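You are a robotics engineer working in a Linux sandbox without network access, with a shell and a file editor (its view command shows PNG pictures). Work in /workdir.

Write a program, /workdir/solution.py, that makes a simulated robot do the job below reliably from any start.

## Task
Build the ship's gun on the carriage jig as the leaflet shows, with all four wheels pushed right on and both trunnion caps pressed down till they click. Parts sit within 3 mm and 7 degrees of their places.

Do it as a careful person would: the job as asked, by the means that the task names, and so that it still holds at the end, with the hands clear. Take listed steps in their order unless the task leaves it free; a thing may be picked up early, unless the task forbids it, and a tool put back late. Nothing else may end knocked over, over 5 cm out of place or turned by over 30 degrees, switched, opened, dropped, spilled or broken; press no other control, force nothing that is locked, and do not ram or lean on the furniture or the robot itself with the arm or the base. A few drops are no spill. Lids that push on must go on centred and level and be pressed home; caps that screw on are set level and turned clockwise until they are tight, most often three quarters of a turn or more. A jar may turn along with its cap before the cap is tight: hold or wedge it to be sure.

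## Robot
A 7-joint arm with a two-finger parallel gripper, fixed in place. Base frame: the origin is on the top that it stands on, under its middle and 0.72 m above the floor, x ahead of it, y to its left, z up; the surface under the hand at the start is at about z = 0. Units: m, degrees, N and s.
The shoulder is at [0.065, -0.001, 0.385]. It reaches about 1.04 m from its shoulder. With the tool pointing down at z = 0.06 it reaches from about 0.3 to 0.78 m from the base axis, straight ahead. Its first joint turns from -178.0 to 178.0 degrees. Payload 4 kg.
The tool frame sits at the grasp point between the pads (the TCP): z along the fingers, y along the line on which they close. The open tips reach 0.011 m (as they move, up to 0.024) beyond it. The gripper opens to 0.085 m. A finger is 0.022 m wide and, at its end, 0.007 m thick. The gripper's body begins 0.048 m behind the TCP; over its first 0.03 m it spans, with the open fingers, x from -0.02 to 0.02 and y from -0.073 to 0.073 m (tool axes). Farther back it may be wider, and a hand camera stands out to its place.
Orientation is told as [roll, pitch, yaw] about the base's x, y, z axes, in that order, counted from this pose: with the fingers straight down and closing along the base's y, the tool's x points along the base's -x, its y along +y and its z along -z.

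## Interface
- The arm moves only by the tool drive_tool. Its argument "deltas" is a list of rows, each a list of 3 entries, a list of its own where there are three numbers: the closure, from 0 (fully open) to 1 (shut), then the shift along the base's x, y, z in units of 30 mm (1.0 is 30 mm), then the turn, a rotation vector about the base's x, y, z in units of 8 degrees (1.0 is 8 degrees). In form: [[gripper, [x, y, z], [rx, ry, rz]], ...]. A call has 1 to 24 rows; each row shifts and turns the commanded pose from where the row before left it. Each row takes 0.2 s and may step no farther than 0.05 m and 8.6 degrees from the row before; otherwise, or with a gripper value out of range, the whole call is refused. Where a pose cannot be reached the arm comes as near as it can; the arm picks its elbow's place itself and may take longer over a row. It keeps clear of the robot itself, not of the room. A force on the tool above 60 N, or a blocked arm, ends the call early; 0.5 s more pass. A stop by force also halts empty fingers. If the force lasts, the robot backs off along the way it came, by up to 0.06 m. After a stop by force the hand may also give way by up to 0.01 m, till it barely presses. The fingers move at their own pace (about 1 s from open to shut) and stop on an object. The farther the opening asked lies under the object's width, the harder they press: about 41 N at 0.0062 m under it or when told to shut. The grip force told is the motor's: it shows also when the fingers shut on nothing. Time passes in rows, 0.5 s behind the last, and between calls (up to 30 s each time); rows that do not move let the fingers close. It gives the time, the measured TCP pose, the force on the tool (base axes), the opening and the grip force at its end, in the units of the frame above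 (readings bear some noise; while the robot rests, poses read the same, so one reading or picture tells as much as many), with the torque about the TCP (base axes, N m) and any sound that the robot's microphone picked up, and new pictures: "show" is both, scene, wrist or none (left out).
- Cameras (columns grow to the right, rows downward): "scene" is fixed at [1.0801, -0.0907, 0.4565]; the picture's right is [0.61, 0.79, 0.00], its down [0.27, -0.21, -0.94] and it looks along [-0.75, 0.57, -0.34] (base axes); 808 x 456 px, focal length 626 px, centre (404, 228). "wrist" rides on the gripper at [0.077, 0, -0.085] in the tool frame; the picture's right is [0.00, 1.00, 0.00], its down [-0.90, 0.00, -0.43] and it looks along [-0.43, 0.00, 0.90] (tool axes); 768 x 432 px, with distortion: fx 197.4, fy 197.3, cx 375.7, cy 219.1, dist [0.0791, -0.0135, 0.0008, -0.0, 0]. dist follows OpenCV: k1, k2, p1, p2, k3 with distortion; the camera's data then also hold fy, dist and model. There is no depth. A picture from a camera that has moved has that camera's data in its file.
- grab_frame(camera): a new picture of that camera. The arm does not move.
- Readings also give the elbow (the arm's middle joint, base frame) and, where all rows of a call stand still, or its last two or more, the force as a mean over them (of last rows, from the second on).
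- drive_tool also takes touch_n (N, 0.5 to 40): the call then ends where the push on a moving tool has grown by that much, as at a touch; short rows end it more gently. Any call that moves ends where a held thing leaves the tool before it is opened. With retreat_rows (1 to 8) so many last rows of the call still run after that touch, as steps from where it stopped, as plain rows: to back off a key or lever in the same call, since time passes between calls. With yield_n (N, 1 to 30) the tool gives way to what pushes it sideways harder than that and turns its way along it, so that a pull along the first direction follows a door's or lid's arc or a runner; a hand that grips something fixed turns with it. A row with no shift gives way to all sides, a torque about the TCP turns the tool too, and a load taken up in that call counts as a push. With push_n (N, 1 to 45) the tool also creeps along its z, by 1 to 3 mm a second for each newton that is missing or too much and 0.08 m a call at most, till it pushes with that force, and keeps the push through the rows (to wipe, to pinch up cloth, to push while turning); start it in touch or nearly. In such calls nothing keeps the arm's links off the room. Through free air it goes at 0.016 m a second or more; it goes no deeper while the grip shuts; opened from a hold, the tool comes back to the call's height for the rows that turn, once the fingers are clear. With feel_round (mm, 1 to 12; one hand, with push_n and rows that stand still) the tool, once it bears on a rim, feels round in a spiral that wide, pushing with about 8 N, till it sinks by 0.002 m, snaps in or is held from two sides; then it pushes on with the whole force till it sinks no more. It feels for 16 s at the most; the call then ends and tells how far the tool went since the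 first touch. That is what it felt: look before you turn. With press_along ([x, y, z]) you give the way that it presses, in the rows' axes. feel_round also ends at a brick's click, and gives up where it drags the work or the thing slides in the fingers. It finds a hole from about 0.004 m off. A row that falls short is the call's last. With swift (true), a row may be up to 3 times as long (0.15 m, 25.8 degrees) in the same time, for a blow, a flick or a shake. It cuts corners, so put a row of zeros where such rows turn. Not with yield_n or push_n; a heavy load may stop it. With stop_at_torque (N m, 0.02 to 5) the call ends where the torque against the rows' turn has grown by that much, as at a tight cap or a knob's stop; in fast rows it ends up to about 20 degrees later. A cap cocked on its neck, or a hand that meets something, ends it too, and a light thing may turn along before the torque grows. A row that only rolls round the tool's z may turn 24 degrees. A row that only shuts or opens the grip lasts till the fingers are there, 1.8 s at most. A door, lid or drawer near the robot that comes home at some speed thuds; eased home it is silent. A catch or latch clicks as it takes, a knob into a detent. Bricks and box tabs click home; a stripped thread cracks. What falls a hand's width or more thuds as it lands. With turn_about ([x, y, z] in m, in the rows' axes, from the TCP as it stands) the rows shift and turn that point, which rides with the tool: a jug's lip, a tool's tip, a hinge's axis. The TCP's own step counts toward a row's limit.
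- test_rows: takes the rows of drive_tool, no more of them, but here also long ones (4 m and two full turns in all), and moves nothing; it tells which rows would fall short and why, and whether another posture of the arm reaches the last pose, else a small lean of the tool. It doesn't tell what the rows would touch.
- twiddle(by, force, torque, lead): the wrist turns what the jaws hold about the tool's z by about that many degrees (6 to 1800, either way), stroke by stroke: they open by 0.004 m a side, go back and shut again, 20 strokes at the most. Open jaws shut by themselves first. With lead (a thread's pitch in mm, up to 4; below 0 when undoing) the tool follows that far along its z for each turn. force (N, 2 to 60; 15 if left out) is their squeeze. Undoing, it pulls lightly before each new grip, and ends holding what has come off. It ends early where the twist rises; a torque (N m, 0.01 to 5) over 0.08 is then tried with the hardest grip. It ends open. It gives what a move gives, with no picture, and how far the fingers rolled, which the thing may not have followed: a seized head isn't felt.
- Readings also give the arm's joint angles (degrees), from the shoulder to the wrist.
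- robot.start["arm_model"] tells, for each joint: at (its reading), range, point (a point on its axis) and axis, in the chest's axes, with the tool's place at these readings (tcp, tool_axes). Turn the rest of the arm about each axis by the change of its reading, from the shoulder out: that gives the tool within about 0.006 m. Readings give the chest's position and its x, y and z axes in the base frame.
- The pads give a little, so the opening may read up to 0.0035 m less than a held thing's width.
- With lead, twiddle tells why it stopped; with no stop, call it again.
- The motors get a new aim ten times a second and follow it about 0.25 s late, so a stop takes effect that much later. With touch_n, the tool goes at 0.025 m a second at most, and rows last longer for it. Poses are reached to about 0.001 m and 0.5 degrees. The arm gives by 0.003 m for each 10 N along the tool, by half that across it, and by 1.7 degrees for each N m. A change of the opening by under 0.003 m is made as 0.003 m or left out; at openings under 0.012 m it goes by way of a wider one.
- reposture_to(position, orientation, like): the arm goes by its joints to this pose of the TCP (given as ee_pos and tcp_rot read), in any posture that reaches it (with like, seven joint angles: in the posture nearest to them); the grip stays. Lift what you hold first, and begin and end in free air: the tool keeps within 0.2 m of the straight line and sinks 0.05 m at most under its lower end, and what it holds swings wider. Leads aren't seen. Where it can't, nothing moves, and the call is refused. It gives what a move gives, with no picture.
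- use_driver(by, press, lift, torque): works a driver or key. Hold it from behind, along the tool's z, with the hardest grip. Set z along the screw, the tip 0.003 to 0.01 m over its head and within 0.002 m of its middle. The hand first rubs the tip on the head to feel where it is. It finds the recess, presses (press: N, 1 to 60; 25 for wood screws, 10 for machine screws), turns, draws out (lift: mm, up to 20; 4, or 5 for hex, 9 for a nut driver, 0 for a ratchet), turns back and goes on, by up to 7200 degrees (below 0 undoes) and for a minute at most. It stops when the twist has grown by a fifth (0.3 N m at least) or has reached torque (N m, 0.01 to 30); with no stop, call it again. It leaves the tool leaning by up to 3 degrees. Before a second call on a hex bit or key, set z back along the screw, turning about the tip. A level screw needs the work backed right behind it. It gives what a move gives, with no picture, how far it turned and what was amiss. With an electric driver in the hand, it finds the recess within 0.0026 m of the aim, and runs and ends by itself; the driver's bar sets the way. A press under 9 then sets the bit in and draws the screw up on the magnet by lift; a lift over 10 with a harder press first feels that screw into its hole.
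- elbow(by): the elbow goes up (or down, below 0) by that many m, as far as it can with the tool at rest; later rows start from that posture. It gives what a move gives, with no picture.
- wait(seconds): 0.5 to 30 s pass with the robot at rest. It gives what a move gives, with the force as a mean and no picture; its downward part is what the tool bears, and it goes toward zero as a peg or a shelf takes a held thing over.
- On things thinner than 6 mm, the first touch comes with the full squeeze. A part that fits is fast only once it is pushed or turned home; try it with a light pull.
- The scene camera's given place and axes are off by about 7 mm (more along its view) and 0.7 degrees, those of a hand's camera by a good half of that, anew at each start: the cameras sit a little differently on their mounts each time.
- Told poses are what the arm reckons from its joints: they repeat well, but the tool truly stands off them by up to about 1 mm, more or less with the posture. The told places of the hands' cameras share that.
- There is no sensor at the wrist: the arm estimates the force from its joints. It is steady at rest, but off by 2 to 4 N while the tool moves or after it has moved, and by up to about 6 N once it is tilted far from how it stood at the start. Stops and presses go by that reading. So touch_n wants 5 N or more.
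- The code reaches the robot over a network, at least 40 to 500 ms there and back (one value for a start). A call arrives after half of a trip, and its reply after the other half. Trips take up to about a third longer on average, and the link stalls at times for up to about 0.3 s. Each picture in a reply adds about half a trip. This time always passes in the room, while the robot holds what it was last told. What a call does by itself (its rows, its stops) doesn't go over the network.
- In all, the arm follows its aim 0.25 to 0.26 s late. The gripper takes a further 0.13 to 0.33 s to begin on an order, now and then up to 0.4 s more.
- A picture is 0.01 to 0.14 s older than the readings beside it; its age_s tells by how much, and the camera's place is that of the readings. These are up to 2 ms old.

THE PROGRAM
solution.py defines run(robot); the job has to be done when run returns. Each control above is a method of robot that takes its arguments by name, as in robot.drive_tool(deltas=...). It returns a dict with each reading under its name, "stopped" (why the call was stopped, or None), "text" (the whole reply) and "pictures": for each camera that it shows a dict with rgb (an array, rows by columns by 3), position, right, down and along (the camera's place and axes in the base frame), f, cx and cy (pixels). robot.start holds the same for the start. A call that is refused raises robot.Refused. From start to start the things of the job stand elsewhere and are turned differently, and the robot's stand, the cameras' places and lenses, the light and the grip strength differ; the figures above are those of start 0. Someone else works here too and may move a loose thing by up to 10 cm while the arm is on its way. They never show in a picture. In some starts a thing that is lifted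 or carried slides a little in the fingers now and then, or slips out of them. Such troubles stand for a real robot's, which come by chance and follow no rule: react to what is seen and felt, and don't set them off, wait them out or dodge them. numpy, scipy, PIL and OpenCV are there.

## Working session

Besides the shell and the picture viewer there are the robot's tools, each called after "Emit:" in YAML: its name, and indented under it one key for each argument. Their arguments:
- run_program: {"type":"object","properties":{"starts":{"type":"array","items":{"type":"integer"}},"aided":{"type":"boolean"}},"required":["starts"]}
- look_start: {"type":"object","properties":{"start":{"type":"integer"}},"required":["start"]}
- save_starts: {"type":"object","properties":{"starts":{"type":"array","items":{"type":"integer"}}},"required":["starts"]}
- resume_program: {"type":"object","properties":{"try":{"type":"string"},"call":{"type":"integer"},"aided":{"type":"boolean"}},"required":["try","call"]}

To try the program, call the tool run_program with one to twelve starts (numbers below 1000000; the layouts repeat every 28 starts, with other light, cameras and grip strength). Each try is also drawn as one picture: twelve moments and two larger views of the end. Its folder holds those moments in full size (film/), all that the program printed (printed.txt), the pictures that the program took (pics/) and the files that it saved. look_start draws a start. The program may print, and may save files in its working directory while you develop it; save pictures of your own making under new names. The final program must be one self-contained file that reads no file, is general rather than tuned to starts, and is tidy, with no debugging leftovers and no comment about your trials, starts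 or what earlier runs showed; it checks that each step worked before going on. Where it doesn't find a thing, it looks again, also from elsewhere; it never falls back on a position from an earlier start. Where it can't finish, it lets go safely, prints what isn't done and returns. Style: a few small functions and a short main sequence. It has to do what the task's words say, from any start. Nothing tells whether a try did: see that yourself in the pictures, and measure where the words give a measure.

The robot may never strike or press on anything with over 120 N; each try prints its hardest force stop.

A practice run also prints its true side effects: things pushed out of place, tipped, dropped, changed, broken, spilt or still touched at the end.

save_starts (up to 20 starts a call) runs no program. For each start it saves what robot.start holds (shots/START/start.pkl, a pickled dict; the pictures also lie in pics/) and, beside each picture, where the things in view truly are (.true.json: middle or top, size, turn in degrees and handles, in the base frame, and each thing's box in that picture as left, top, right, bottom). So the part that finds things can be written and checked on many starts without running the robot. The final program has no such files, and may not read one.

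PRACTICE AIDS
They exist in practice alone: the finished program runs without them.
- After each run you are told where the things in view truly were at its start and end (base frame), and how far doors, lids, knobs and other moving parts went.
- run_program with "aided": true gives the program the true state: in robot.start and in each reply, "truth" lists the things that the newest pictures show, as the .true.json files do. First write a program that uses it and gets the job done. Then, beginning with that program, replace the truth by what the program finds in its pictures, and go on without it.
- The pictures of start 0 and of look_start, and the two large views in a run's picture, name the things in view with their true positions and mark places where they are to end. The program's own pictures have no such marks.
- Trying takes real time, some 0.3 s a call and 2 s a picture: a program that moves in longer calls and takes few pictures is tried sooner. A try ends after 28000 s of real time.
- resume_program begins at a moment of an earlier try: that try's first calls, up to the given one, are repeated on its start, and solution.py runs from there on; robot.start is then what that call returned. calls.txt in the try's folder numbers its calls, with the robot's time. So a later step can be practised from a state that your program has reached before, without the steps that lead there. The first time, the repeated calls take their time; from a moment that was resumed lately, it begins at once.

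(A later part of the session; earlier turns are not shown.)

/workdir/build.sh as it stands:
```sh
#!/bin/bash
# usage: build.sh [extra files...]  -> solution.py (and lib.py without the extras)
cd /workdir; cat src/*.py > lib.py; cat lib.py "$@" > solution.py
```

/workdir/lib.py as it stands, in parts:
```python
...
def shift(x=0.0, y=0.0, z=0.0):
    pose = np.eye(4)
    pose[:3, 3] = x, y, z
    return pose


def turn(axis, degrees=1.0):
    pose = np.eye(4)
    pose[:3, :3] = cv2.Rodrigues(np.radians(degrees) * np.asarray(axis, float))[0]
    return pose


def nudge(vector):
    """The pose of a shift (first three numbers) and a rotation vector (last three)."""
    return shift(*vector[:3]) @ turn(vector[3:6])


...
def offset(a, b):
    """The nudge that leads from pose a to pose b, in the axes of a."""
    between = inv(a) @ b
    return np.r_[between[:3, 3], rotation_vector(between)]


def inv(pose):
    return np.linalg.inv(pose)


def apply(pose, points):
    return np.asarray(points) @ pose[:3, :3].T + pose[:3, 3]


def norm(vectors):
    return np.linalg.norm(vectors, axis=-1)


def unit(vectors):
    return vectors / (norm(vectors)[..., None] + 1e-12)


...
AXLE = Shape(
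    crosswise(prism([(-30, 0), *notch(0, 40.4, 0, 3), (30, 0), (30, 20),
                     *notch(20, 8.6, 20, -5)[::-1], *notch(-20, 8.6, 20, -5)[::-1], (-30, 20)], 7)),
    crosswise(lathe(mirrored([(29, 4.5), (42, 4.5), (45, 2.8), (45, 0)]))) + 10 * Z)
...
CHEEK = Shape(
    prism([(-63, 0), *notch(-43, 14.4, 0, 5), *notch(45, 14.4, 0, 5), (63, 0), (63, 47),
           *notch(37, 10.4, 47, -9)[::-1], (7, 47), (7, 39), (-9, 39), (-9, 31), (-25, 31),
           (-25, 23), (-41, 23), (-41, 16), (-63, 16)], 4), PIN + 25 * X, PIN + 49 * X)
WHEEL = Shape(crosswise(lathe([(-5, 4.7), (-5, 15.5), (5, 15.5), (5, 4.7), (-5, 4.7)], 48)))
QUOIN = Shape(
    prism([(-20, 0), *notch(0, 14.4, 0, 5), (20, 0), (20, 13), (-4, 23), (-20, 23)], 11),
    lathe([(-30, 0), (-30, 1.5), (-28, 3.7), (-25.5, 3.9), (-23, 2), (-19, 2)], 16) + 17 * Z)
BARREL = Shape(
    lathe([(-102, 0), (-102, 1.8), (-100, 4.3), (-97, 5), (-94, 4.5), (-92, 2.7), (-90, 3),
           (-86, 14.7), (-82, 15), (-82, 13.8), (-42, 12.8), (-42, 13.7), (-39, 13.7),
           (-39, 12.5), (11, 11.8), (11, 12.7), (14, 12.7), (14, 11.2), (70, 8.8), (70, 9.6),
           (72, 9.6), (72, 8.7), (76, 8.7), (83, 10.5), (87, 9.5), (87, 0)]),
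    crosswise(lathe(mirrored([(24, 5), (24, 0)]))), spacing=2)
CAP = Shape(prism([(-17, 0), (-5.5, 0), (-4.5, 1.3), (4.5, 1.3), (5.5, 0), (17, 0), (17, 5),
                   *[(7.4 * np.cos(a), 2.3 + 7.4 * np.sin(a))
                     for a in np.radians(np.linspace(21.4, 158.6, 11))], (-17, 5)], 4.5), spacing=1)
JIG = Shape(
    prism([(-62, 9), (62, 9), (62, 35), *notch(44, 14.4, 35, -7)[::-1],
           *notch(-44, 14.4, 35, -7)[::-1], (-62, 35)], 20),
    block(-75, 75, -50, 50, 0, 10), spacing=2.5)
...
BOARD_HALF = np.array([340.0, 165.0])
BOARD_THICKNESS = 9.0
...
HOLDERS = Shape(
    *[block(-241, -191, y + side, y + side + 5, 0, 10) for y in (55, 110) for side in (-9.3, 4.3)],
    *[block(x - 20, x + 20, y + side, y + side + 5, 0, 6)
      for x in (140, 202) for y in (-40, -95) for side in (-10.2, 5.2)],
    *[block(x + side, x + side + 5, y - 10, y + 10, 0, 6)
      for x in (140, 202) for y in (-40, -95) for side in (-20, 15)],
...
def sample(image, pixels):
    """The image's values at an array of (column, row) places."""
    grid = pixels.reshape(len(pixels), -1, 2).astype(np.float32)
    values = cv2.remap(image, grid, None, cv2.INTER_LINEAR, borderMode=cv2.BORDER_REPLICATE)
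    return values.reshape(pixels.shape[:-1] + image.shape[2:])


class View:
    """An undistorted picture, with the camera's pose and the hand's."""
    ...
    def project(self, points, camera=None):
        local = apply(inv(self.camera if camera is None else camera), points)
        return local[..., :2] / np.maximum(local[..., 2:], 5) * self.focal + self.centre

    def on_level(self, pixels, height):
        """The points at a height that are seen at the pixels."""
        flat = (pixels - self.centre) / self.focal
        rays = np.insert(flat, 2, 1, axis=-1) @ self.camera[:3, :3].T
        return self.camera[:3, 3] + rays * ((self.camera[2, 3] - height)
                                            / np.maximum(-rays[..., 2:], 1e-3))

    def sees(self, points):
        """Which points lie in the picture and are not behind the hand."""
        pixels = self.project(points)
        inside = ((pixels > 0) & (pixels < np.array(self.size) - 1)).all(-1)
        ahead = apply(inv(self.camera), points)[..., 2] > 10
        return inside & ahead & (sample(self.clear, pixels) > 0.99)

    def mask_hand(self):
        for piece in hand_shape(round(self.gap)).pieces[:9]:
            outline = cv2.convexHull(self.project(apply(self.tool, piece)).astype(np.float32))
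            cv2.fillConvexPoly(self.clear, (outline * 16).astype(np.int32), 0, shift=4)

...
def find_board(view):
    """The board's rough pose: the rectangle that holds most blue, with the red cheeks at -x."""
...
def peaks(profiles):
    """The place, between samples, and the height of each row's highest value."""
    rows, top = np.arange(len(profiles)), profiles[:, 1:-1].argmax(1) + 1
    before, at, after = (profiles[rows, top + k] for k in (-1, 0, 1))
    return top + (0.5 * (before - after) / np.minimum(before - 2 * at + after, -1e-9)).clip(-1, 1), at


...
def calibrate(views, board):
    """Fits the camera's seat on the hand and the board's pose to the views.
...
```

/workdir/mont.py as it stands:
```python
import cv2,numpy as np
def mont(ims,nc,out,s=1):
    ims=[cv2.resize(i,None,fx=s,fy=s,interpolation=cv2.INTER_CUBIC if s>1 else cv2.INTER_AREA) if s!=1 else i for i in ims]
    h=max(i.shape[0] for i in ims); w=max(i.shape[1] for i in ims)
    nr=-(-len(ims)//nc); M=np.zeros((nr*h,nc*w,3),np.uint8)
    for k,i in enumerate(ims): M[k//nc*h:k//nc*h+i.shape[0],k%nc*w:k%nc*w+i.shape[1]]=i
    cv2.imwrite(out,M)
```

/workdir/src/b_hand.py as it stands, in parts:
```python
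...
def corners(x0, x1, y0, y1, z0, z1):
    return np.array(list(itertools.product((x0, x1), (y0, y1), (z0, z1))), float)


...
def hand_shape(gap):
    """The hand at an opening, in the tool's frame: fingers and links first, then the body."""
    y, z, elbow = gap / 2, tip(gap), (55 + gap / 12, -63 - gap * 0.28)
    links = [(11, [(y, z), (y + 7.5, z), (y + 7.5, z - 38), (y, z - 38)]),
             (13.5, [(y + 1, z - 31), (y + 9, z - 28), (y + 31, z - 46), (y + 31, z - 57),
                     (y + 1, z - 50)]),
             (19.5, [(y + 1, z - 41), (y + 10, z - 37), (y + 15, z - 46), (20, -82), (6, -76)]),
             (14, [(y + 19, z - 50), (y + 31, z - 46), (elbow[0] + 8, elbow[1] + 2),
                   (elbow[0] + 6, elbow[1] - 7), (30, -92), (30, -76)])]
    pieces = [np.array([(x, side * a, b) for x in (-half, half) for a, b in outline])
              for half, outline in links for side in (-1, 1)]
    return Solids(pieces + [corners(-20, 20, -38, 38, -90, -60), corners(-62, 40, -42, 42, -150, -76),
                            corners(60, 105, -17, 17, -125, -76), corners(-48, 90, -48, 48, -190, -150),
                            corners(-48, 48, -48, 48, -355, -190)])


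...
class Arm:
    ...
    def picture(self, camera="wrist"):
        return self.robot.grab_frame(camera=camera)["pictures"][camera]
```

```bash
cd /workdir; cat > dat.py <<'E'
from lib import *
import pickle
from mont import mont
SH={'axletree':AXLE,'carriage cheek':CHEEK,'carriage wheel':WHEEL,'quoin':QUOIN,'gun barrel':BARREL,'trunnion cap':CAP,'carriage jig':JIG}
def true_pose(t):
    s=SH[t['name']]
    return shift(*(np.array(t['centre'])*1000))@turn(Z,t['yaw'])@shift(*-s.middle)
def load(run):
    shots,scene=pickle.load(open(f'runs/{run}/x_shots.pkl','rb'))
    V=[]
    for n,p,tool,gap,tr in shots:
        v=View(p,tool,gap); v.mask_hand(); v.name=n; v.truth=tr; V.append(v)
    board=find_board(V[0])
    seat,board,err=calibrate([v for v in V if v.name in('over','survey')],board)
    for v in V:
        v.camera=v.told@seat; v.clear=View(shots[0][1]).clear; v.mask_hand()
    return V,board
E
cat > t_col.py <<'E'
from dat import *
ims=[]
for run in ['009_start2','009_start4','009_start5']:
    V,board=load(run)
    g=np.array([(x,y,0) for x in range(-330,330,7) for y in range(-160,160,7)],float); g=apply(board,g)
    C={}
    mats=[np.median(sample(v.tint,v.project(g))[v.sees(g)],0) for v in V]
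    mat=np.median(mats,0); print(run,'mat',mat.round(2),np.std(mats,0).round(3))
    for v in V[11:]:
        for t in v.truth:
            if t['name'] not in SH or t['tilt']: continue
            s=SH[t['name']]; T=true_pose(t); P=apply(T,s.skin)
            if norm(P[0]-v.camera[:3,3])>220: continue
            m=np.zeros(v.clear.shape,np.uint8)
            for f in v.project(apply(T,s.faces)): cv2.fillConvexPoly(m,(f*16).astype(np.int32),1,shift=4)
            m=cv2.erode(m,np.ones((5,5)))&(v.clear>0)
            C.setdefault(t['name'],[]).append(v.tint[m>0]-mat)
        ok=v.sees(g); C.setdefault('mat',[]).append(sample(v.tint,v.project(g))[ok]-mat)
        tb=apply(board,[(x,y,-9) for x in range(-330,330,7) for y in (180,190,-180)]); C.setdefault('table',[]).append(sample(v.tint,v.project(tb))[v.sees(tb)]-mat)
        C.setdefault('hand',[]).append(v.tint[380:420,330:440].reshape(-1,3)-mat)
    for k,c in sorted(C.items()):
        c=np.vstack(c); print(f'{k:16}',*[np.percentile(c[:,i],[3,25,50,75,97]).round(2) for i in range(3)])
    for v in (V[0],V[14]):
        im=v.rgb.clip(0,255).astype(np.uint8)[...,::-1].copy()
        cv2.drawContours(im,cv2.findContours(v.clear.astype(np.uint8),cv2.RETR_LIST,cv2.CHAIN_APPROX_NONE)[0],-1,(0,255,0),1)
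        ims.append(im)
mont(ims[:4],2,'v/a.png')
E
python3 t_col.py
```

```text
009_start2 mat [-0.11 -0.1   4.75] [0.003 0.003 0.1  ]
axletree         [0.49 0.54 0.57 0.6  0.67] [0.3  0.35 0.39 0.43 0.52] [-1.42 -0.71 -0.37 -0.22 -0.13]
carriage cheek   [0.64 0.79 0.88 0.95 1.1 ] [0.13 0.17 0.2  0.22 0.27] [-1.65 -1.   -0.54 -0.3  -0.08]
carriage jig     [0.1  0.11 0.16 0.18 0.22] [0.09 0.1  0.13 0.18 0.23] [-0.35  0.34  0.58  0.79  0.8 ]
carriage wheel   [0.46 0.55 0.58 0.61 0.66] [0.33 0.45 0.47 0.49 0.55] [-1.11 -0.48 -0.17  0.22  0.39]
gun barrel       [0.12 0.19 0.2  0.21 0.23] [-0.01  0.05  0.06  0.08  0.11] [-1.27 -0.91 -0.76 -0.65 -0.36]
hand             [0.14 0.18 0.19 0.2  0.23] [0.11 0.14 0.16 0.17 0.2 ] [-2.48 -1.07 -1.01 -0.95 -0.79]
mat              [-0.02 -0.01  0.    0.03  0.58] [-0.02 -0.01  0.    0.03  0.46] [-0.92 -0.18 -0.01  0.13  0.5 ]
quoin            [0.12 0.19 0.32 0.34 0.38] [0.51 0.57 0.64 0.68 0.73] [-0.35  0.48  0.53  0.71  0.78]
table            [0.12 0.15 0.16 0.17 0.61] [0.11 0.14 0.15 0.17 0.47] [-1.05  0.35  0.51  0.63  0.75]
trunnion cap     [0.11 0.3  0.41 0.44 0.51] [0.16 0.67 0.83 0.91 1.16] [-0.81 -0.12  0.11  0.36  0.8 ]
009_start4 mat [-0.1  -0.08  4.47] [0.004 0.004 0.094]
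axletree         [0.5  0.56 0.59 0.62 0.69] [0.31 0.38 0.42 0.46 0.55] [-1.4  -0.84 -0.42 -0.27 -0.09]
carriage cheek   [0.17 0.84 0.97 1.06 1.17] [0.1  0.19 0.22 0.26 0.32] [-1.48 -1.16 -0.84 -0.41  0.08]
carriage jig     [0.12 0.15 0.16 0.18 0.22] [0.08 0.1  0.15 0.18 0.23] [-0.28  0.34  0.62  0.86  1.01]
carriage wheel   [0.46 0.58 0.61 0.64 0.72] [0.32 0.46 0.49 0.52 0.62] [-1.41 -0.78 -0.29  0.13  0.32]
gun barrel       [0.11 0.18 0.2  0.21 0.23] [-0.02  0.04  0.06  0.08  0.11] [-1.43 -1.04 -0.84 -0.69 -0.23]
hand             [0.14 0.18 0.2  0.21 0.24] [0.11 0.14 0.16 0.18 0.21] [-2.44 -1.21 -1.09 -0.98 -0.68]
mat              [-0.02 -0.01  0.    0.03  0.61] [-0.02 -0.01  0.    0.03  0.47] [-1.01 -0.2  -0.    0.13  0.64]
quoin            [0.32 0.33 0.34 0.35 0.38] [0.58 0.65 0.68 0.7  0.75] [-0.39  0.44  0.55  0.61  0.67]
table            [0.12 0.15 0.16 0.17 0.45] [0.1  0.14 0.15 0.16 0.44] [-0.46  0.41  0.55  0.63  0.76]
trunnion cap     [0.15 0.38 0.42 0.45 0.55] [0.44 0.78 0.86 0.96 1.27] [-1.03 -0.29  0.    0.28  0.88]
009_start5 mat [-0.13 -0.07  4.51] [0.005 0.003 0.076]
axletree         [0.46 0.52 0.58 0.61 0.69] [0.27 0.33 0.41 0.46 0.55] [-1.51 -1.09 -0.64 -0.27 -0.05]
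carriage cheek   [0.63 0.81 0.9  0.98 1.12] [0.15 0.19 0.21 0.24 0.29] [-1.61 -1.11 -0.63 -0.33 -0.02]
carriage jig     [0.13 0.15 0.17 0.19 0.22] [0.08 0.11 0.13 0.18 0.23] [-0.28  0.39  0.63  0.8   0.93]
carriage wheel   [0.54 0.59 0.61 0.62 0.69] [0.39 0.46 0.49 0.51 0.61] [-1.3  -0.6  -0.18  0.18  0.37]
hand             [0.15 0.18 0.19 0.2  0.27] [0.11 0.15 0.17 0.19 0.24] [-2.43 -1.14 -1.08 -1.   -0.67]
mat              [-0.02 -0.01  0.    0.05  0.6 ] [-0.02 -0.01  0.    0.04  0.44] [-1.05 -0.21 -0.02  0.1   0.73]
table            [0.06 0.15 0.16 0.17 0.58] [0.05 0.14 0.15 0.16 0.44] [-1.02  0.38  0.53  0.62  0.76]
trunnion cap     [0.21 0.41 0.44 0.46 0.52] [0.61 0.81 0.88 0.95 1.22] [-0.98 -0.19  0.06  0.2   0.86]
```

View /workdir/v/a.png

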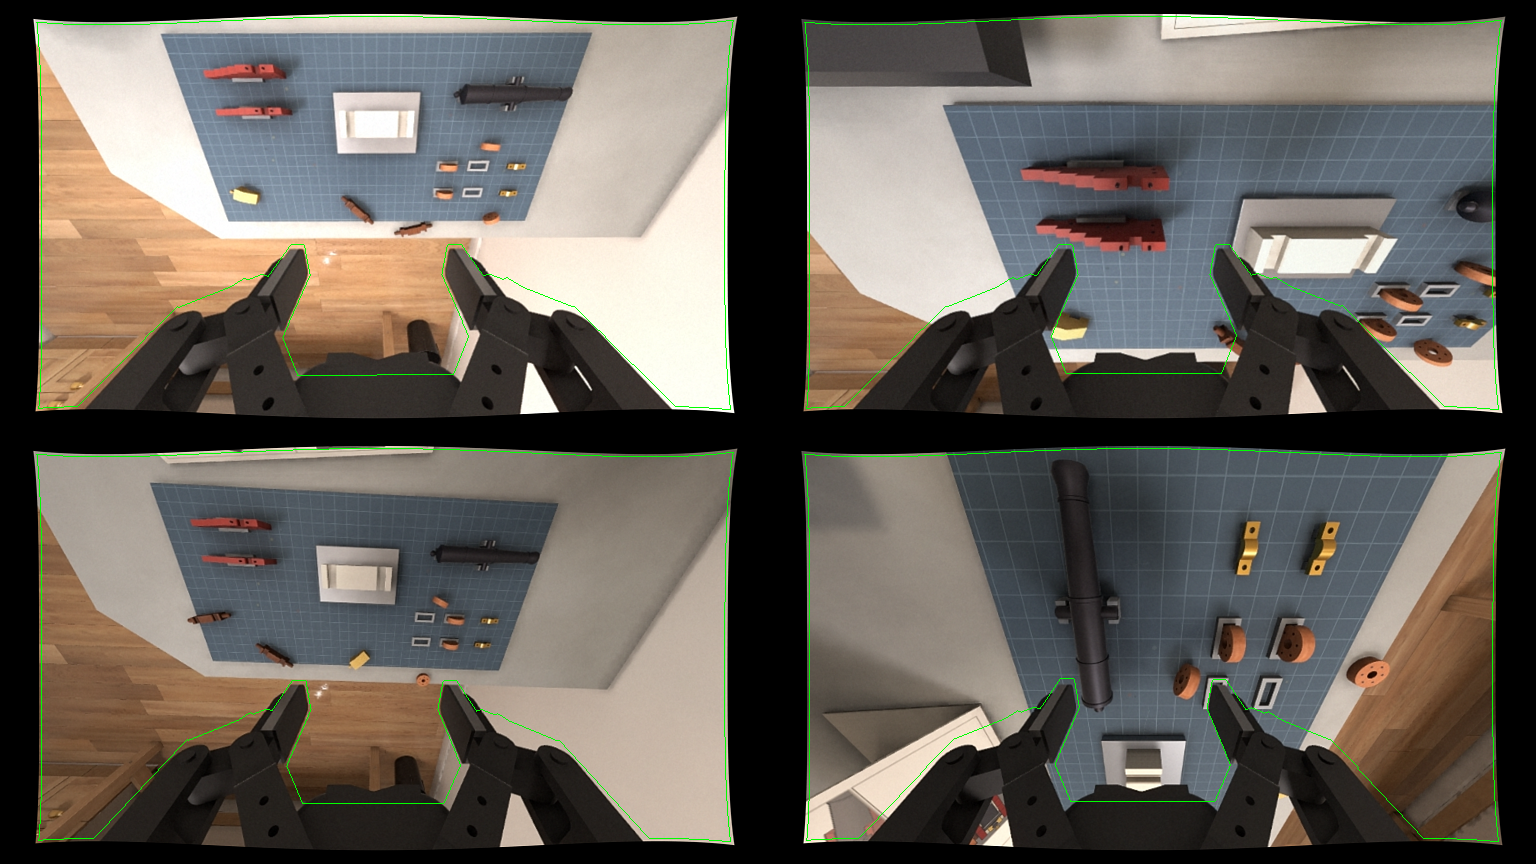

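```bash
cd /workdir
sed -i 's/corners(-20, 20, -38, 38, -90, -60)/corners(-20, 20, -38, 38, -90, -48)/' src/b_hand.py
cat > src/d_fit.py <<'E'


# ---------------------------------------------------------------- finding parts

# Each colour's tint against the mat's (red over green, green over blue, brightness), and spread.
COLOURS = {
    "mat": ((0.0, 0.0, -0.1), (0.06, 0.06, 0.6)),
    "pale": ((0.15, 0.14, 0.45), (0.06, 0.07, 0.4)),
    "black": ((0.19, 0.08, -0.9), (0.06, 0.07, 0.35)),
    "wood": ((0.57, 0.43, -0.4), (0.12, 0.12, 0.7)),
    "red": ((0.9, 0.21, -0.6), (0.2, 0.09, 0.7)),
    "yellow": ((0.34, 0.73, 0.2), (0.12, 0.19, 0.7)),
}
ON_EACH_SIDE = tuple(turn(X, angle) for angle in (0, 90, 180, -90))
FLIP = turn(Z, 180)


@dataclass(eq=False)
class Kind:
    """A sort of part: how it looks, how it can lie, and which turns leave it the same."""
    name: str
    shape: Shape
    colour: str
    rests: tuple
    twins: tuple = (np.eye(4),)


@dataclass(eq=False)
class Part:
    kind: Kind
    pose: np.ndarray
    seat: np.ndarray = None

    @property
    def middle(self):
        return apply(self.pose, self.kind.shape.middle)


AXLES = Kind("axletree", AXLE, "wood", tuple(turn(Y, a) for a in (0, 90, 180)), (np.eye(4), FLIP))
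CHEEKS = Kind("cheek", CHEEK, "red", (np.eye(4), turn(X, 90), turn(X, -90)))
WHEELS = Kind("wheel", WHEEL, "wood", ON_EACH_SIDE[:2], (np.eye(4), FLIP))
QUOINS = Kind("quoin", QUOIN, "yellow", (*ON_EACH_SIDE[:2], turn(X, -90), turn(X, 180),
                                         turn(Y, 157.4), turn(Y, 90)))
BARRELS = Kind("barrel", BARREL, "black", (turn(Y, 1.5),), (np.eye(4), turn(X, 180)))
CAPS = Kind("trunnion cap", CAP, "yellow", (*ON_EACH_SIDE[:2], turn(Y, 163)), (np.eye(4), FLIP))
JIGS = Kind("jig", JIG, "pale", (np.eye(4),), (np.eye(4), FLIP))
FIXTURES = Kind("holders", HOLDERS, "pale", ())


def classify(view, mat):
    """Gives the view a map for each colour: how likely each pixel is to be of it."""
    tint = view.tint - mat
    odds = {name: (1 + (((tint - np.float32(mean)) / np.float32(spread)) ** 2).sum(2) / 6) ** -4
            for name, (mean, spread) in COLOURS.items()}
    total = sum(odds.values()) + 1e-5
    view.likeness = {name: odd / total for name, odd in odds.items()}


def silhouette(view, shape, pose):
    mask = np.zeros(view.clear.shape, np.uint8)
    eye = apply(inv(pose), view.camera[:3, 3])
    faces = apply(pose, shape.faces[((eye - shape.faces[:, 0]) * shape.normals).sum(1) > 0])
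    faces = faces[(apply(inv(view.camera), faces)[..., 2] > 15).all(1)]
    for face in (view.project(faces) * 16).astype(np.int32):
        cv2.fillConvexPoly(mask, face, 1, shift=4)
    return mask


def hidden(eye, points, parts):
    """Which points have a face of one of the parts between them and the eye."""
    rays, covered = points - eye, np.zeros(len(points), bool)
    for part in parts:
        shape, towards = part.kind.shape, part.middle - eye
        near = np.flatnonzero(norm(np.cross(unit(rays), towards)) < shape.radius)
        local = rays[near] @ part.pose[:3, :3]
        faces = shape.faces - apply(inv(part.pose), eye)
        depth = (faces[:, 0] * shape.normals).sum(1)
        faces, normals, depth = faces[depth < 0], shape.normals[depth < 0], depth[depth < 0]
        hit = local @ normals.T < depth - 0.25
        for k in range(3):
            hit &= local @ np.cross(faces[:, k - 1], faces[:, k]).T <= 0
        covered[near] |= hit.any(1)
    return covered


def visible_edges(view, part, others):
    """The part's edge points in sight, their outward normals in the picture, and which outline it."""
    shape, eye = part.kind.shape, view.camera[:3, 3]
    to_eye = unit(apply(inv(part.pose), eye) - shape.edge)
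    left, right = (to_eye * shape.left).sum(1), (to_eye * shape.right).sum(1)
    outline = (left > 0) != (right > 0)
    pick = np.flatnonzero(outline | (shape.sharp & (np.minimum(left, right) > 0.2)))
    points = apply(part.pose, shape.edge[pick])
    pick = pick[view.sees(points) & ~hidden(eye, points, [part, *others])] if len(pick) else pick
    pixels, ahead, outward = (view.project(apply(part.pose, shape.edge[pick] + 0.1 * way[pick]))
                              for way in (0 * shape.along, shape.along, shape.left + shape.right))
    normals = unit(ahead - pixels) @ [[0, 1], [-1, 0]]
    normals *= np.where(((outward - pixels) * normals).sum(1) < 0, -1, 1)[:, None]
    return shape.edge[pick], pixels, normals, outline[pick]


def match_edges(view, part, others, reach):
    """Looks across each of the part's edges, up to reach pixels, for the edge in the picture.

    Returns the edge points, the pixels found, the normals, a weight and the distance of each.
    """
    points, pixels, normals, outline = visible_edges(view, part, others)
    if len(points) == 0:
        return points, pixels, normals, np.zeros(0), np.zeros(0)
    steps = np.arange(-reach - 2, reach + 2.1, 0.5)
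    line = pixels[:, None] + steps[:, None] * normals[:, None]
    strip = line[:, :, None] + np.array([-0.8, 0, 0.8])[:, None] * (normals @ [[0, 1], [-1, 0]])[:, None, None]
    rgb = sample(view.rgb, strip).mean(2)
    change = (rgb[:, 2:] - rgb[:, :-2]) @ [[2, 0, 0.4], [-2, 2, 0.4], [0, -2, 0.2]]
    strength = norm(change)[:, 3:-3] / (rgb.mean((1, 2))[:, None] + 20)
    likeness = sample(view.likeness[part.kind.colour], line)
    inner, outer = likeness[:, :-8], likeness[:, 8:]
    fitting = np.where(outline[:, None], (0.1 + inner) * (1 - 0.6 * outer), 0.6 * inner * outer)
    fitting *= sample(view.clear, line[:, 8:]) * sample(view.clear, line[:, :-8])
    summit = (strength >= np.roll(strength, 1, 1)) & (strength >= np.roll(strength, -1, 1))
    summit[:, [0, -1]] = False
    merit = summit * np.minimum(strength / 0.15, 1.5) * fitting * np.exp(-(steps[4:-4] / reach) ** 2)
    rows, best = np.arange(len(points)), merit.argmax(1).clip(1, merit.shape[1] - 2)
    place, height = peaks(strength[rows[:, None], best[:, None] + [-1, 0, 1]])
    distance = steps[4] + 0.5 * (best + place - 1)
    weight = summit[rows, best] * fitting[rows, best] * np.clip((height - 0.03) / 0.12, 0, 1)
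    return points, pixels + distance[:, None] * normals, normals, weight, distance


def fit(part, views, others, spread, frame=None, reaches=(6, 3, 2)):
    """A copy of the part, moved so that its edges lie on those in the views.

    The spread is how far it may be off, along and about the axes of the frame.
    """
    frame = shift(*part.middle) if frame is None else frame
    values, relative = np.zeros(6), inv(frame) @ part.pose
    moved = Part(part.kind, part.pose, part.seat)
    for reach in reaches:
        matches = [match_edges(view, moved, others, reach) for view in views]
        scales = [np.sqrt(weight * 250 / max(len(weight), 120)) for *_, weight, _ in matches]
        tolerance = reach / 5

        def errors(values):
            pose = frame @ nudge(values) @ relative
            misses = [((view.project(apply(pose, points)) - pixels) * normals).sum(1)
                      for view, (points, pixels, normals, _, _) in zip(views, matches)]
            soft = [scale * np.sign(miss) * tolerance * np.sqrt(np.log1p((miss / tolerance) ** 2))
                    for scale, miss in zip(scales, misses)]
            return np.concatenate(soft + [values / spread])

        values = values + least_squares(lambda step: errors(values + step), np.zeros(6),
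                                        method="lm", max_nfev=70, xtol=1e-3, ftol=1e-4).x
        moved.pose = frame @ nudge(values) @ relative
    return moved


def support(part, views, others):
    """How well the views bear out the part's pose, from 0 to 1; None if it is out of sight."""
    edges = filled = count = 0
    for view in views:
        *_, weight, distance = match_edges(view, part, others, 2)
        shape, eye = part.kind.shape, view.camera[:3, 3]
        points = apply(part.pose, shape.skin[:300])
        facing = (unit(eye - points) * (shape.skin_normals[:300] @ part.pose[:3, :3].T)).sum(1) > 0.3
        points = points[facing & view.sees(points) & ~hidden(eye, points, [part, *others])]
        if len(weight) > 10 and len(points) > 5:
            edges += (np.minimum(weight / 0.4, 1) * np.exp(-(distance / 0.9) ** 2)).sum()
            filled += sample(view.likeness[part.kind.colour], view.project(points)).mean() * len(weight)
            count += len(weight)
    return edges * filled / count ** 2 if count else None


def unexplained(view, colour, others, bench):
    """Where the view shows a colour on the bench that the other parts don't account for.

    Also gives the mask of the pixels that count.
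    """
    counts = np.zeros(view.clear.shape, np.uint8)
    rim = np.vstack([np.linspace(a, b, 30) for a, b in zip(bench, np.roll(bench, -1, 0))])
    rim = rim[apply(inv(view.camera), rim)[:, 2] > 15]
    cv2.fillPoly(counts, [view.project(rim).astype(np.int32)], 1)
    for other in others:
        if other.kind.colour == colour:
            counts[cv2.dilate(silhouette(view, other.kind.shape, other.pose), np.ones((5, 5))) > 0] = 0
    counts = counts * view.clear
    return view.likeness[colour] * counts, counts


def blobs(views, kind, others, bench):
    """The places where several views show a patch that could be a part of this kind."""
    sides = np.sort(kind.shape.high - kind.shape.low)
    found = []
    for view in views:
        mask = (unexplained(view, kind.colour, others, bench)[0] > 0.5).astype(np.uint8)
        mask = cv2.morphologyEx(mask, cv2.MORPH_OPEN, np.ones((3, 3)))
        _, _, stats, middles = cv2.connectedComponentsWithStats(mask)
        places = view.on_level(middles[1:], BOARD_THICKNESS + sides[1] / 2)
        areas = stats[1:, 4] * (apply(inv(view.camera), places)[:, 2] / view.focal[0]) ** 2
        found += list(places[(areas > 0.25 * sides[0] * sides[2]) & (areas < 8 * sides[1] * sides[2])])
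    found, places = np.reshape(found, (-1, 3)), []
    while len(found):
        close = norm(found[:, None] - found) < 8 + sides[2] / 4
        group = close[close.sum(1).argmax()]
        if group.sum() >= min(2, len(views) - 1):
            places.append(np.median(found[group], axis=0))
        found = found[~group]
    return places


def best_views(views, place, count):
    """The views that show a place and its surroundings best."""
    ring = place + corners(-20, 20, -20, 20, 0, 0)
    return sorted((view for view in views if view.sees(ring).mean() > 0.4),
                  key=lambda view: norm(view.camera[:3, 3] - place) / view.sees(ring).mean() ** 2)[:count]


def lying_at(kind, rest, yaw, place, floor):
    """The pose of a part that lies one way, with its middle over a place."""
    pose = turn(Z, yaw) @ rest
    middle = apply(pose, kind.shape.middle)
    return shift(*(place - middle)[:2], floor - apply(pose, kind.shape.hull)[:, 2].min()) @ pose


def guesses(view, kind, place, floor, evidence):
    """For each way of lying, the poses whose silhouettes cover the evidence best."""
    poses = []
    for rest in kind.rests:
        scored = []
        for yaw in np.arange(0, 360, 6 if kind.shape.radius > 55 else 12):
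            pose = lying_at(kind, rest, yaw, place, floor)
            mask = np.pad(silhouette(view, kind.shape, pose), 100)
            x, y, w, h = cv2.boundingRect(mask)
            if w == 0:
                continue
            inside = mask[y - 4:y + h + 4, x - 4:x + w + 4].astype(np.float32)
            rim = cv2.dilate(inside, np.ones((7, 7))) - inside
            scores = cv2.matchTemplate(evidence[y - 24:y + h + 24, x - 24:x + w + 24],
                                       inside - rim, cv2.TM_CCORR)
            _, score, _, at = cv2.minMaxLoc(scores)
            middle = apply(pose, kind.shape.middle)
            target = view.on_level(view.project(middle) + at - 20, middle[2])
            scored.append((score, yaw, shift(*(target - middle)) @ pose))
        scored.sort(key=lambda guess: -guess[0])
        for score, _, pose in scored:
            if sum(rest is r for r, _, _ in poses) < 3 and not any(
                    rest is r and norm(difference(kind, p, pose)[3:]) < 30 for r, _, p in poses):
                poses.append((rest, score, pose))
    top = max((score for _, score, _ in poses), default=0)
    return [pose for _, score, pose in poses if score > 0.55 * top > 0]


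def difference(kind, a, b):
    """The least offset between two poses of a part, its symmetry allowed for."""
    least = min((offset(a, b @ twin) for twin in kind.twins), key=lambda d: norm(d[3:]))
    if kind is WHEELS:
        axis = (inv(a) @ b)[:3, 1]
        least[3:] = np.degrees(np.cross(Y, axis * np.sign(axis[1] + 1e-9)))
        least[3:] *= np.degrees(np.arccos(min(abs(axis[1]), 1))) / (norm(least[3:]) + 1e-9)
    return least


def identify(kind, place, floor, views, others, bench):
    """The part of this kind that best explains the views around a place, and its support."""
    views = best_views(views, place, 3)
    if not views:
        return None, 0
    likeness, counts = unexplained(views[0], kind.colour, others, bench)
    evidence = np.pad((2 * likeness - counts).astype(np.float32), 100)
    best = None, 0
    for pose in guesses(views[0], kind, place, floor, evidence):
        part = fit(Part(kind, pose), views, others, [8, 8, 4, 8, 8, 10], reaches=(9, 6, 3, 2))
        score = support(part, views, others) or 0
        if score > best[1]:
            best = part, score
    return best
E
./build.sh; cat > t_id.py <<'E'
import sys,time
from dat import *
KD={'axletree':AXLES,'carriage cheek':CHEEKS,'carriage wheel':WHEELS,'quoin':QUOINS,'gun barrel':BARRELS,'trunnion cap':CAPS,'carriage jig':JIGS}
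def draw(v,parts,c,half=55,s=3):
    u=v.project(c).round().astype(int); im=np.pad(v.rgb.clip(0,255).astype(np.uint8)[...,::-1],((200,200),(200,200),(0,0)))
    u=u.clip(0,[767,431])
    im=cv2.resize(im[u[1]+200-half:u[1]+200+half,u[0]+200-half:u[0]+200+half],None,fx=s,fy=s,interpolation=cv2.INTER_CUBIC)
    im=(255*(im/255.)**0.7).astype(np.uint8)
    for p in parts:
        _,px,n,o=visible_edges(v,p,[q for q in parts if q is not p])
        for q,oo in zip(((px-u+half+0.5)*s-0.5).round().astype(int),o):
            if 0<=q[0]<im.shape[1] and 0<=q[1]<im.shape[0]: im[q[1],q[0]]=(0,255,0) if oo else (255,255,0)
    return im
def prep(run):
    V,board=load(run)
    g=apply(board,np.array([(x,y,0) for x in range(-330,330,7) for y in range(-160,160,7)],float))
    mat=np.median([np.median(sample(v.tint,v.project(g))[v.sees(g)],0) for v in V[:11]],0)
    for v in V: classify(v,mat)
    return V,board
if __name__=='__main__':
  ims=[]
  for run in sys.argv[1:]:
    V,board=prep(run)
    bench=apply(board,[(-470,-205,-9),(470,-205,-9),(470,200,-9),(-470,200,-9)])
    S=[v for v in V if v.name in('over','survey')]
    fx=[Part(FIXTURES,board)]
    truth={(t['name'],tuple(t['centre'][:2])):t for v in S for t in v.truth if t['name'] in KD}.values()
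    for kind in (JIGS,CHEEKS,BARRELS,AXLES,WHEELS,QUOINS,CAPS):
        t0=time.time(); B=blobs(S,kind,fx,bench) if kind is not JIGS else [apply(board,[0,35,20])]
        for pl in B:
            l=apply(inv(board),pl); fl=board[2,3]-(0 if (abs(l[:2])<BOARD_HALF+3).all() else 9)
            p,sc=identify(kind,pl,fl,S,fx,bench)
            if p is None: print(kind.name,pl.round(),'none'); continue
            t=min(truth,key=lambda t:norm(np.array(t['centre'])*1000-p.middle))
            close=best_views(V[11:],p.middle,2)
            q,s2=identify(kind,p.middle,fl,close,fx,bench)
            if q is None: q=p
            print(f"{kind.name:13}{t['name']:15}t{t['tilt']:<3}",round(sc,2),round(s2,2),difference(kind,true_pose(t),p.pose).round(1) if KD[t['name']] is kind else '',difference(kind,true_pose(t),q.pose).round(1) if KD[t['name']] is kind else '')
            if KD[t['name']] is kind and close: ims.append(draw(close[0],[q]+fx,q.middle))
        print('  time',round(time.time()-t0,1))
  mont(ims[:15],5,'v/a.png')
E
time python3 t_id.py 009_start5
```

```text
jig          carriage jig   t0   0.58 0.66 [ 0.4 -0.1 -0.9 -0.5  0.  -0. ] [ 0.4 -0.9 -0.6  0.4  0.   0. ]
  time 0.6
cheek        carriage cheek t0   0.63 0.64 [ 0.5 -1.   0.7 -1.5  0.1 -0.2] [ 0.2 -0.2  0.8  0.9  0.4  0.2]
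cheek        carriage cheek t0   0.17 0.32 [  28.1    2.8   -2.6  -11.6    1.7 -173.5] [10.  -0.9  2.5  0.3  8.8 -0.6]
cheek        carriage cheek t0   0.17 0.19 [  37.5   -0.7    0.    -3.2    0.2 -179.6] [15.6 -1.1  7.3 -1.  10.7  0.5]
  time 3.7
barrel       gun barrel     t24  0.44 0.52 [ -0.3  -0.2  -0.2 -23.4   3.4   1.1] [ -0.8  -0.2   0.9 -15.4   2.9   0.9]
  time 1.1
axletree     axletree       t0   0.65 0.65 [-0.9  0.4  0.7  0.   0.4  0.4] [-0.6  0.2  1.4  0.1 -0.1  0.2]
axletree     carriage wheel t0   0.08 0  
axletree     carriage wheel t0   0.05 0.04  
axletree     carriage wheel t0   0.1 0.06  
axletree     axletree       t0   0.48 0.64 [ 0.6 -0.1  1.2  0.2 -0.7 -0.4] [ 0.6  0.1  1.5  0.1 -0.8 -0.1]
axletree     carriage wheel t0   0.07 0.06  
axletree     quoin          t18  0.1 0.04  
  time 6.8
wheel        axletree       t0   0.3 0.28  
wheel        carriage wheel t0   0.59 0.58 [ 0.1 -0.6  1.8 -0.9  0.  -0.5] [ 0.5 -0.5  2.5 -0.5  0.  -0. ]
wheel        carriage wheel t0   0.52 0.61 [ 0.1 -0.4  1.6  1.6 -0.   0.3] [ 0.5 -0.   2.7  0.4 -0.   0.2]
wheel        carriage wheel t0   0.54 0.59 [-0.7 -0.4  2.1  0.2  0.  -0. ] [ 0.5 -0.9  0.6  0.8 -0.   0.2]
wheel        carriage wheel t0   0.63 0.75 [-0.4 -0.3  2.3 -0.8  0.  -0.6] [ 0.4  0.2  2.5  0.7  0.  -0.2]
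wheel        axletree       t0   0.27 0.23  
wheel        quoin          t18  0.19 0.15  
  time 2.9
quoin        trunnion cap   t0   0.07 0.07  
quoin        quoin          t18  0.75 0.73 [  4.4   0.2   3.6  -0.4 -18.3   0.4] [  4.1  -0.1   3.2  -0.5 -17.9   0.5]
quoin        trunnion cap   t0   0.05 0.09  
  time 5.9
trunnion cap trunnion cap   t0   0.6 0.62 [ 0.5 -0.6  1.7  0.5  5.8 -0.1] [ 0.1 -0.6  1.5 -0.8 -1.3  0.1]
trunnion cap trunnion cap   t0   0.57 0.71 [ 0.6 -1.1  1.4 -4.8  5.7 -0.6] [ 0.1 -0.6  1.5 -1.1  0.   0.1]
trunnion cap quoin          t18  0.27 0.32  
trunnion cap quoin          t18  0.22 0.25  
  time 3.6
real	0m32.671s
user	0m34.259s
sys	0m0.932s
```

```bash
cd /workdir && ls -la && cat build.sh && wc -l src/*.py
```

```text
total 176
drwxr-xr-x  8 agent agent  4096 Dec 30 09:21 .
drwxr-xr-x 22 root  root   4096 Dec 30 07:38 ..
-rwxr-xr-x  1 agent agent   161 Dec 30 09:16 build.sh
-rw-r--r--  1 agent agent  2992 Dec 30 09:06 cal0.py
-rw-r--r--  1 agent agent  5208 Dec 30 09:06 cal006.pkl
-rw-r--r--  1 agent agent   241 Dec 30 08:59 crop.py
-rw-r--r--  1 agent agent   735 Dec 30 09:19 dat.py
-rw-r--r--  1 agent agent  2207 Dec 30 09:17 ex.py
-rw-r--r--  1 agent agent   928 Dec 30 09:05 geo.py
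-rw-r--r--  1 agent agent 37981 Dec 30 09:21 lib.py
-rw-r--r--  1 agent agent  2066 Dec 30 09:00 lib0.py
-rw-r--r--  1 agent agent  1612 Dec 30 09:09 meas.py
-rw-r--r--  1 agent agent   411 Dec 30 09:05 mont.py
drwxr-xr-x  2 agent agent  4096 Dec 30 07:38 pics
drwxr-xr-x 11 agent agent  4096 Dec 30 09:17 runs
drwxr-xr-x 30 agent agent  4096 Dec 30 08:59 shots
-rw-r--r--  1 agent agent 37981 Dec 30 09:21 solution.py
drwxr-xr-x  2 agent agent  4096 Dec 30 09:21 src
drwxr-xr-x  3 agent agent  4096 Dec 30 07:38 start0
-rw-r--r--  1 agent agent   713 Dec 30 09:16 t_board.py
-rw-r--r--  1 agent agent  1605 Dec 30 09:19 t_col.py
-rw-r--r--  1 agent agent  2475 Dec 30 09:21 t_id.py
-rw-r--r--  1 agent agent  1715 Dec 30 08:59 tab.py
drwxr-xr-x  2 agent agent  4096 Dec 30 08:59 v
#!/bin/bash
# usage: build.sh [extra files...]  -> solution.py (and lib.py without the extras)
cd /workdir; cat src/*.py > lib.py; cat lib.py "$@" > solution.py
  219 src/a_geom.py
  166 src/b_hand.py
  167 src/c_view.py
  275 src/d_fit.py
  827 total
```

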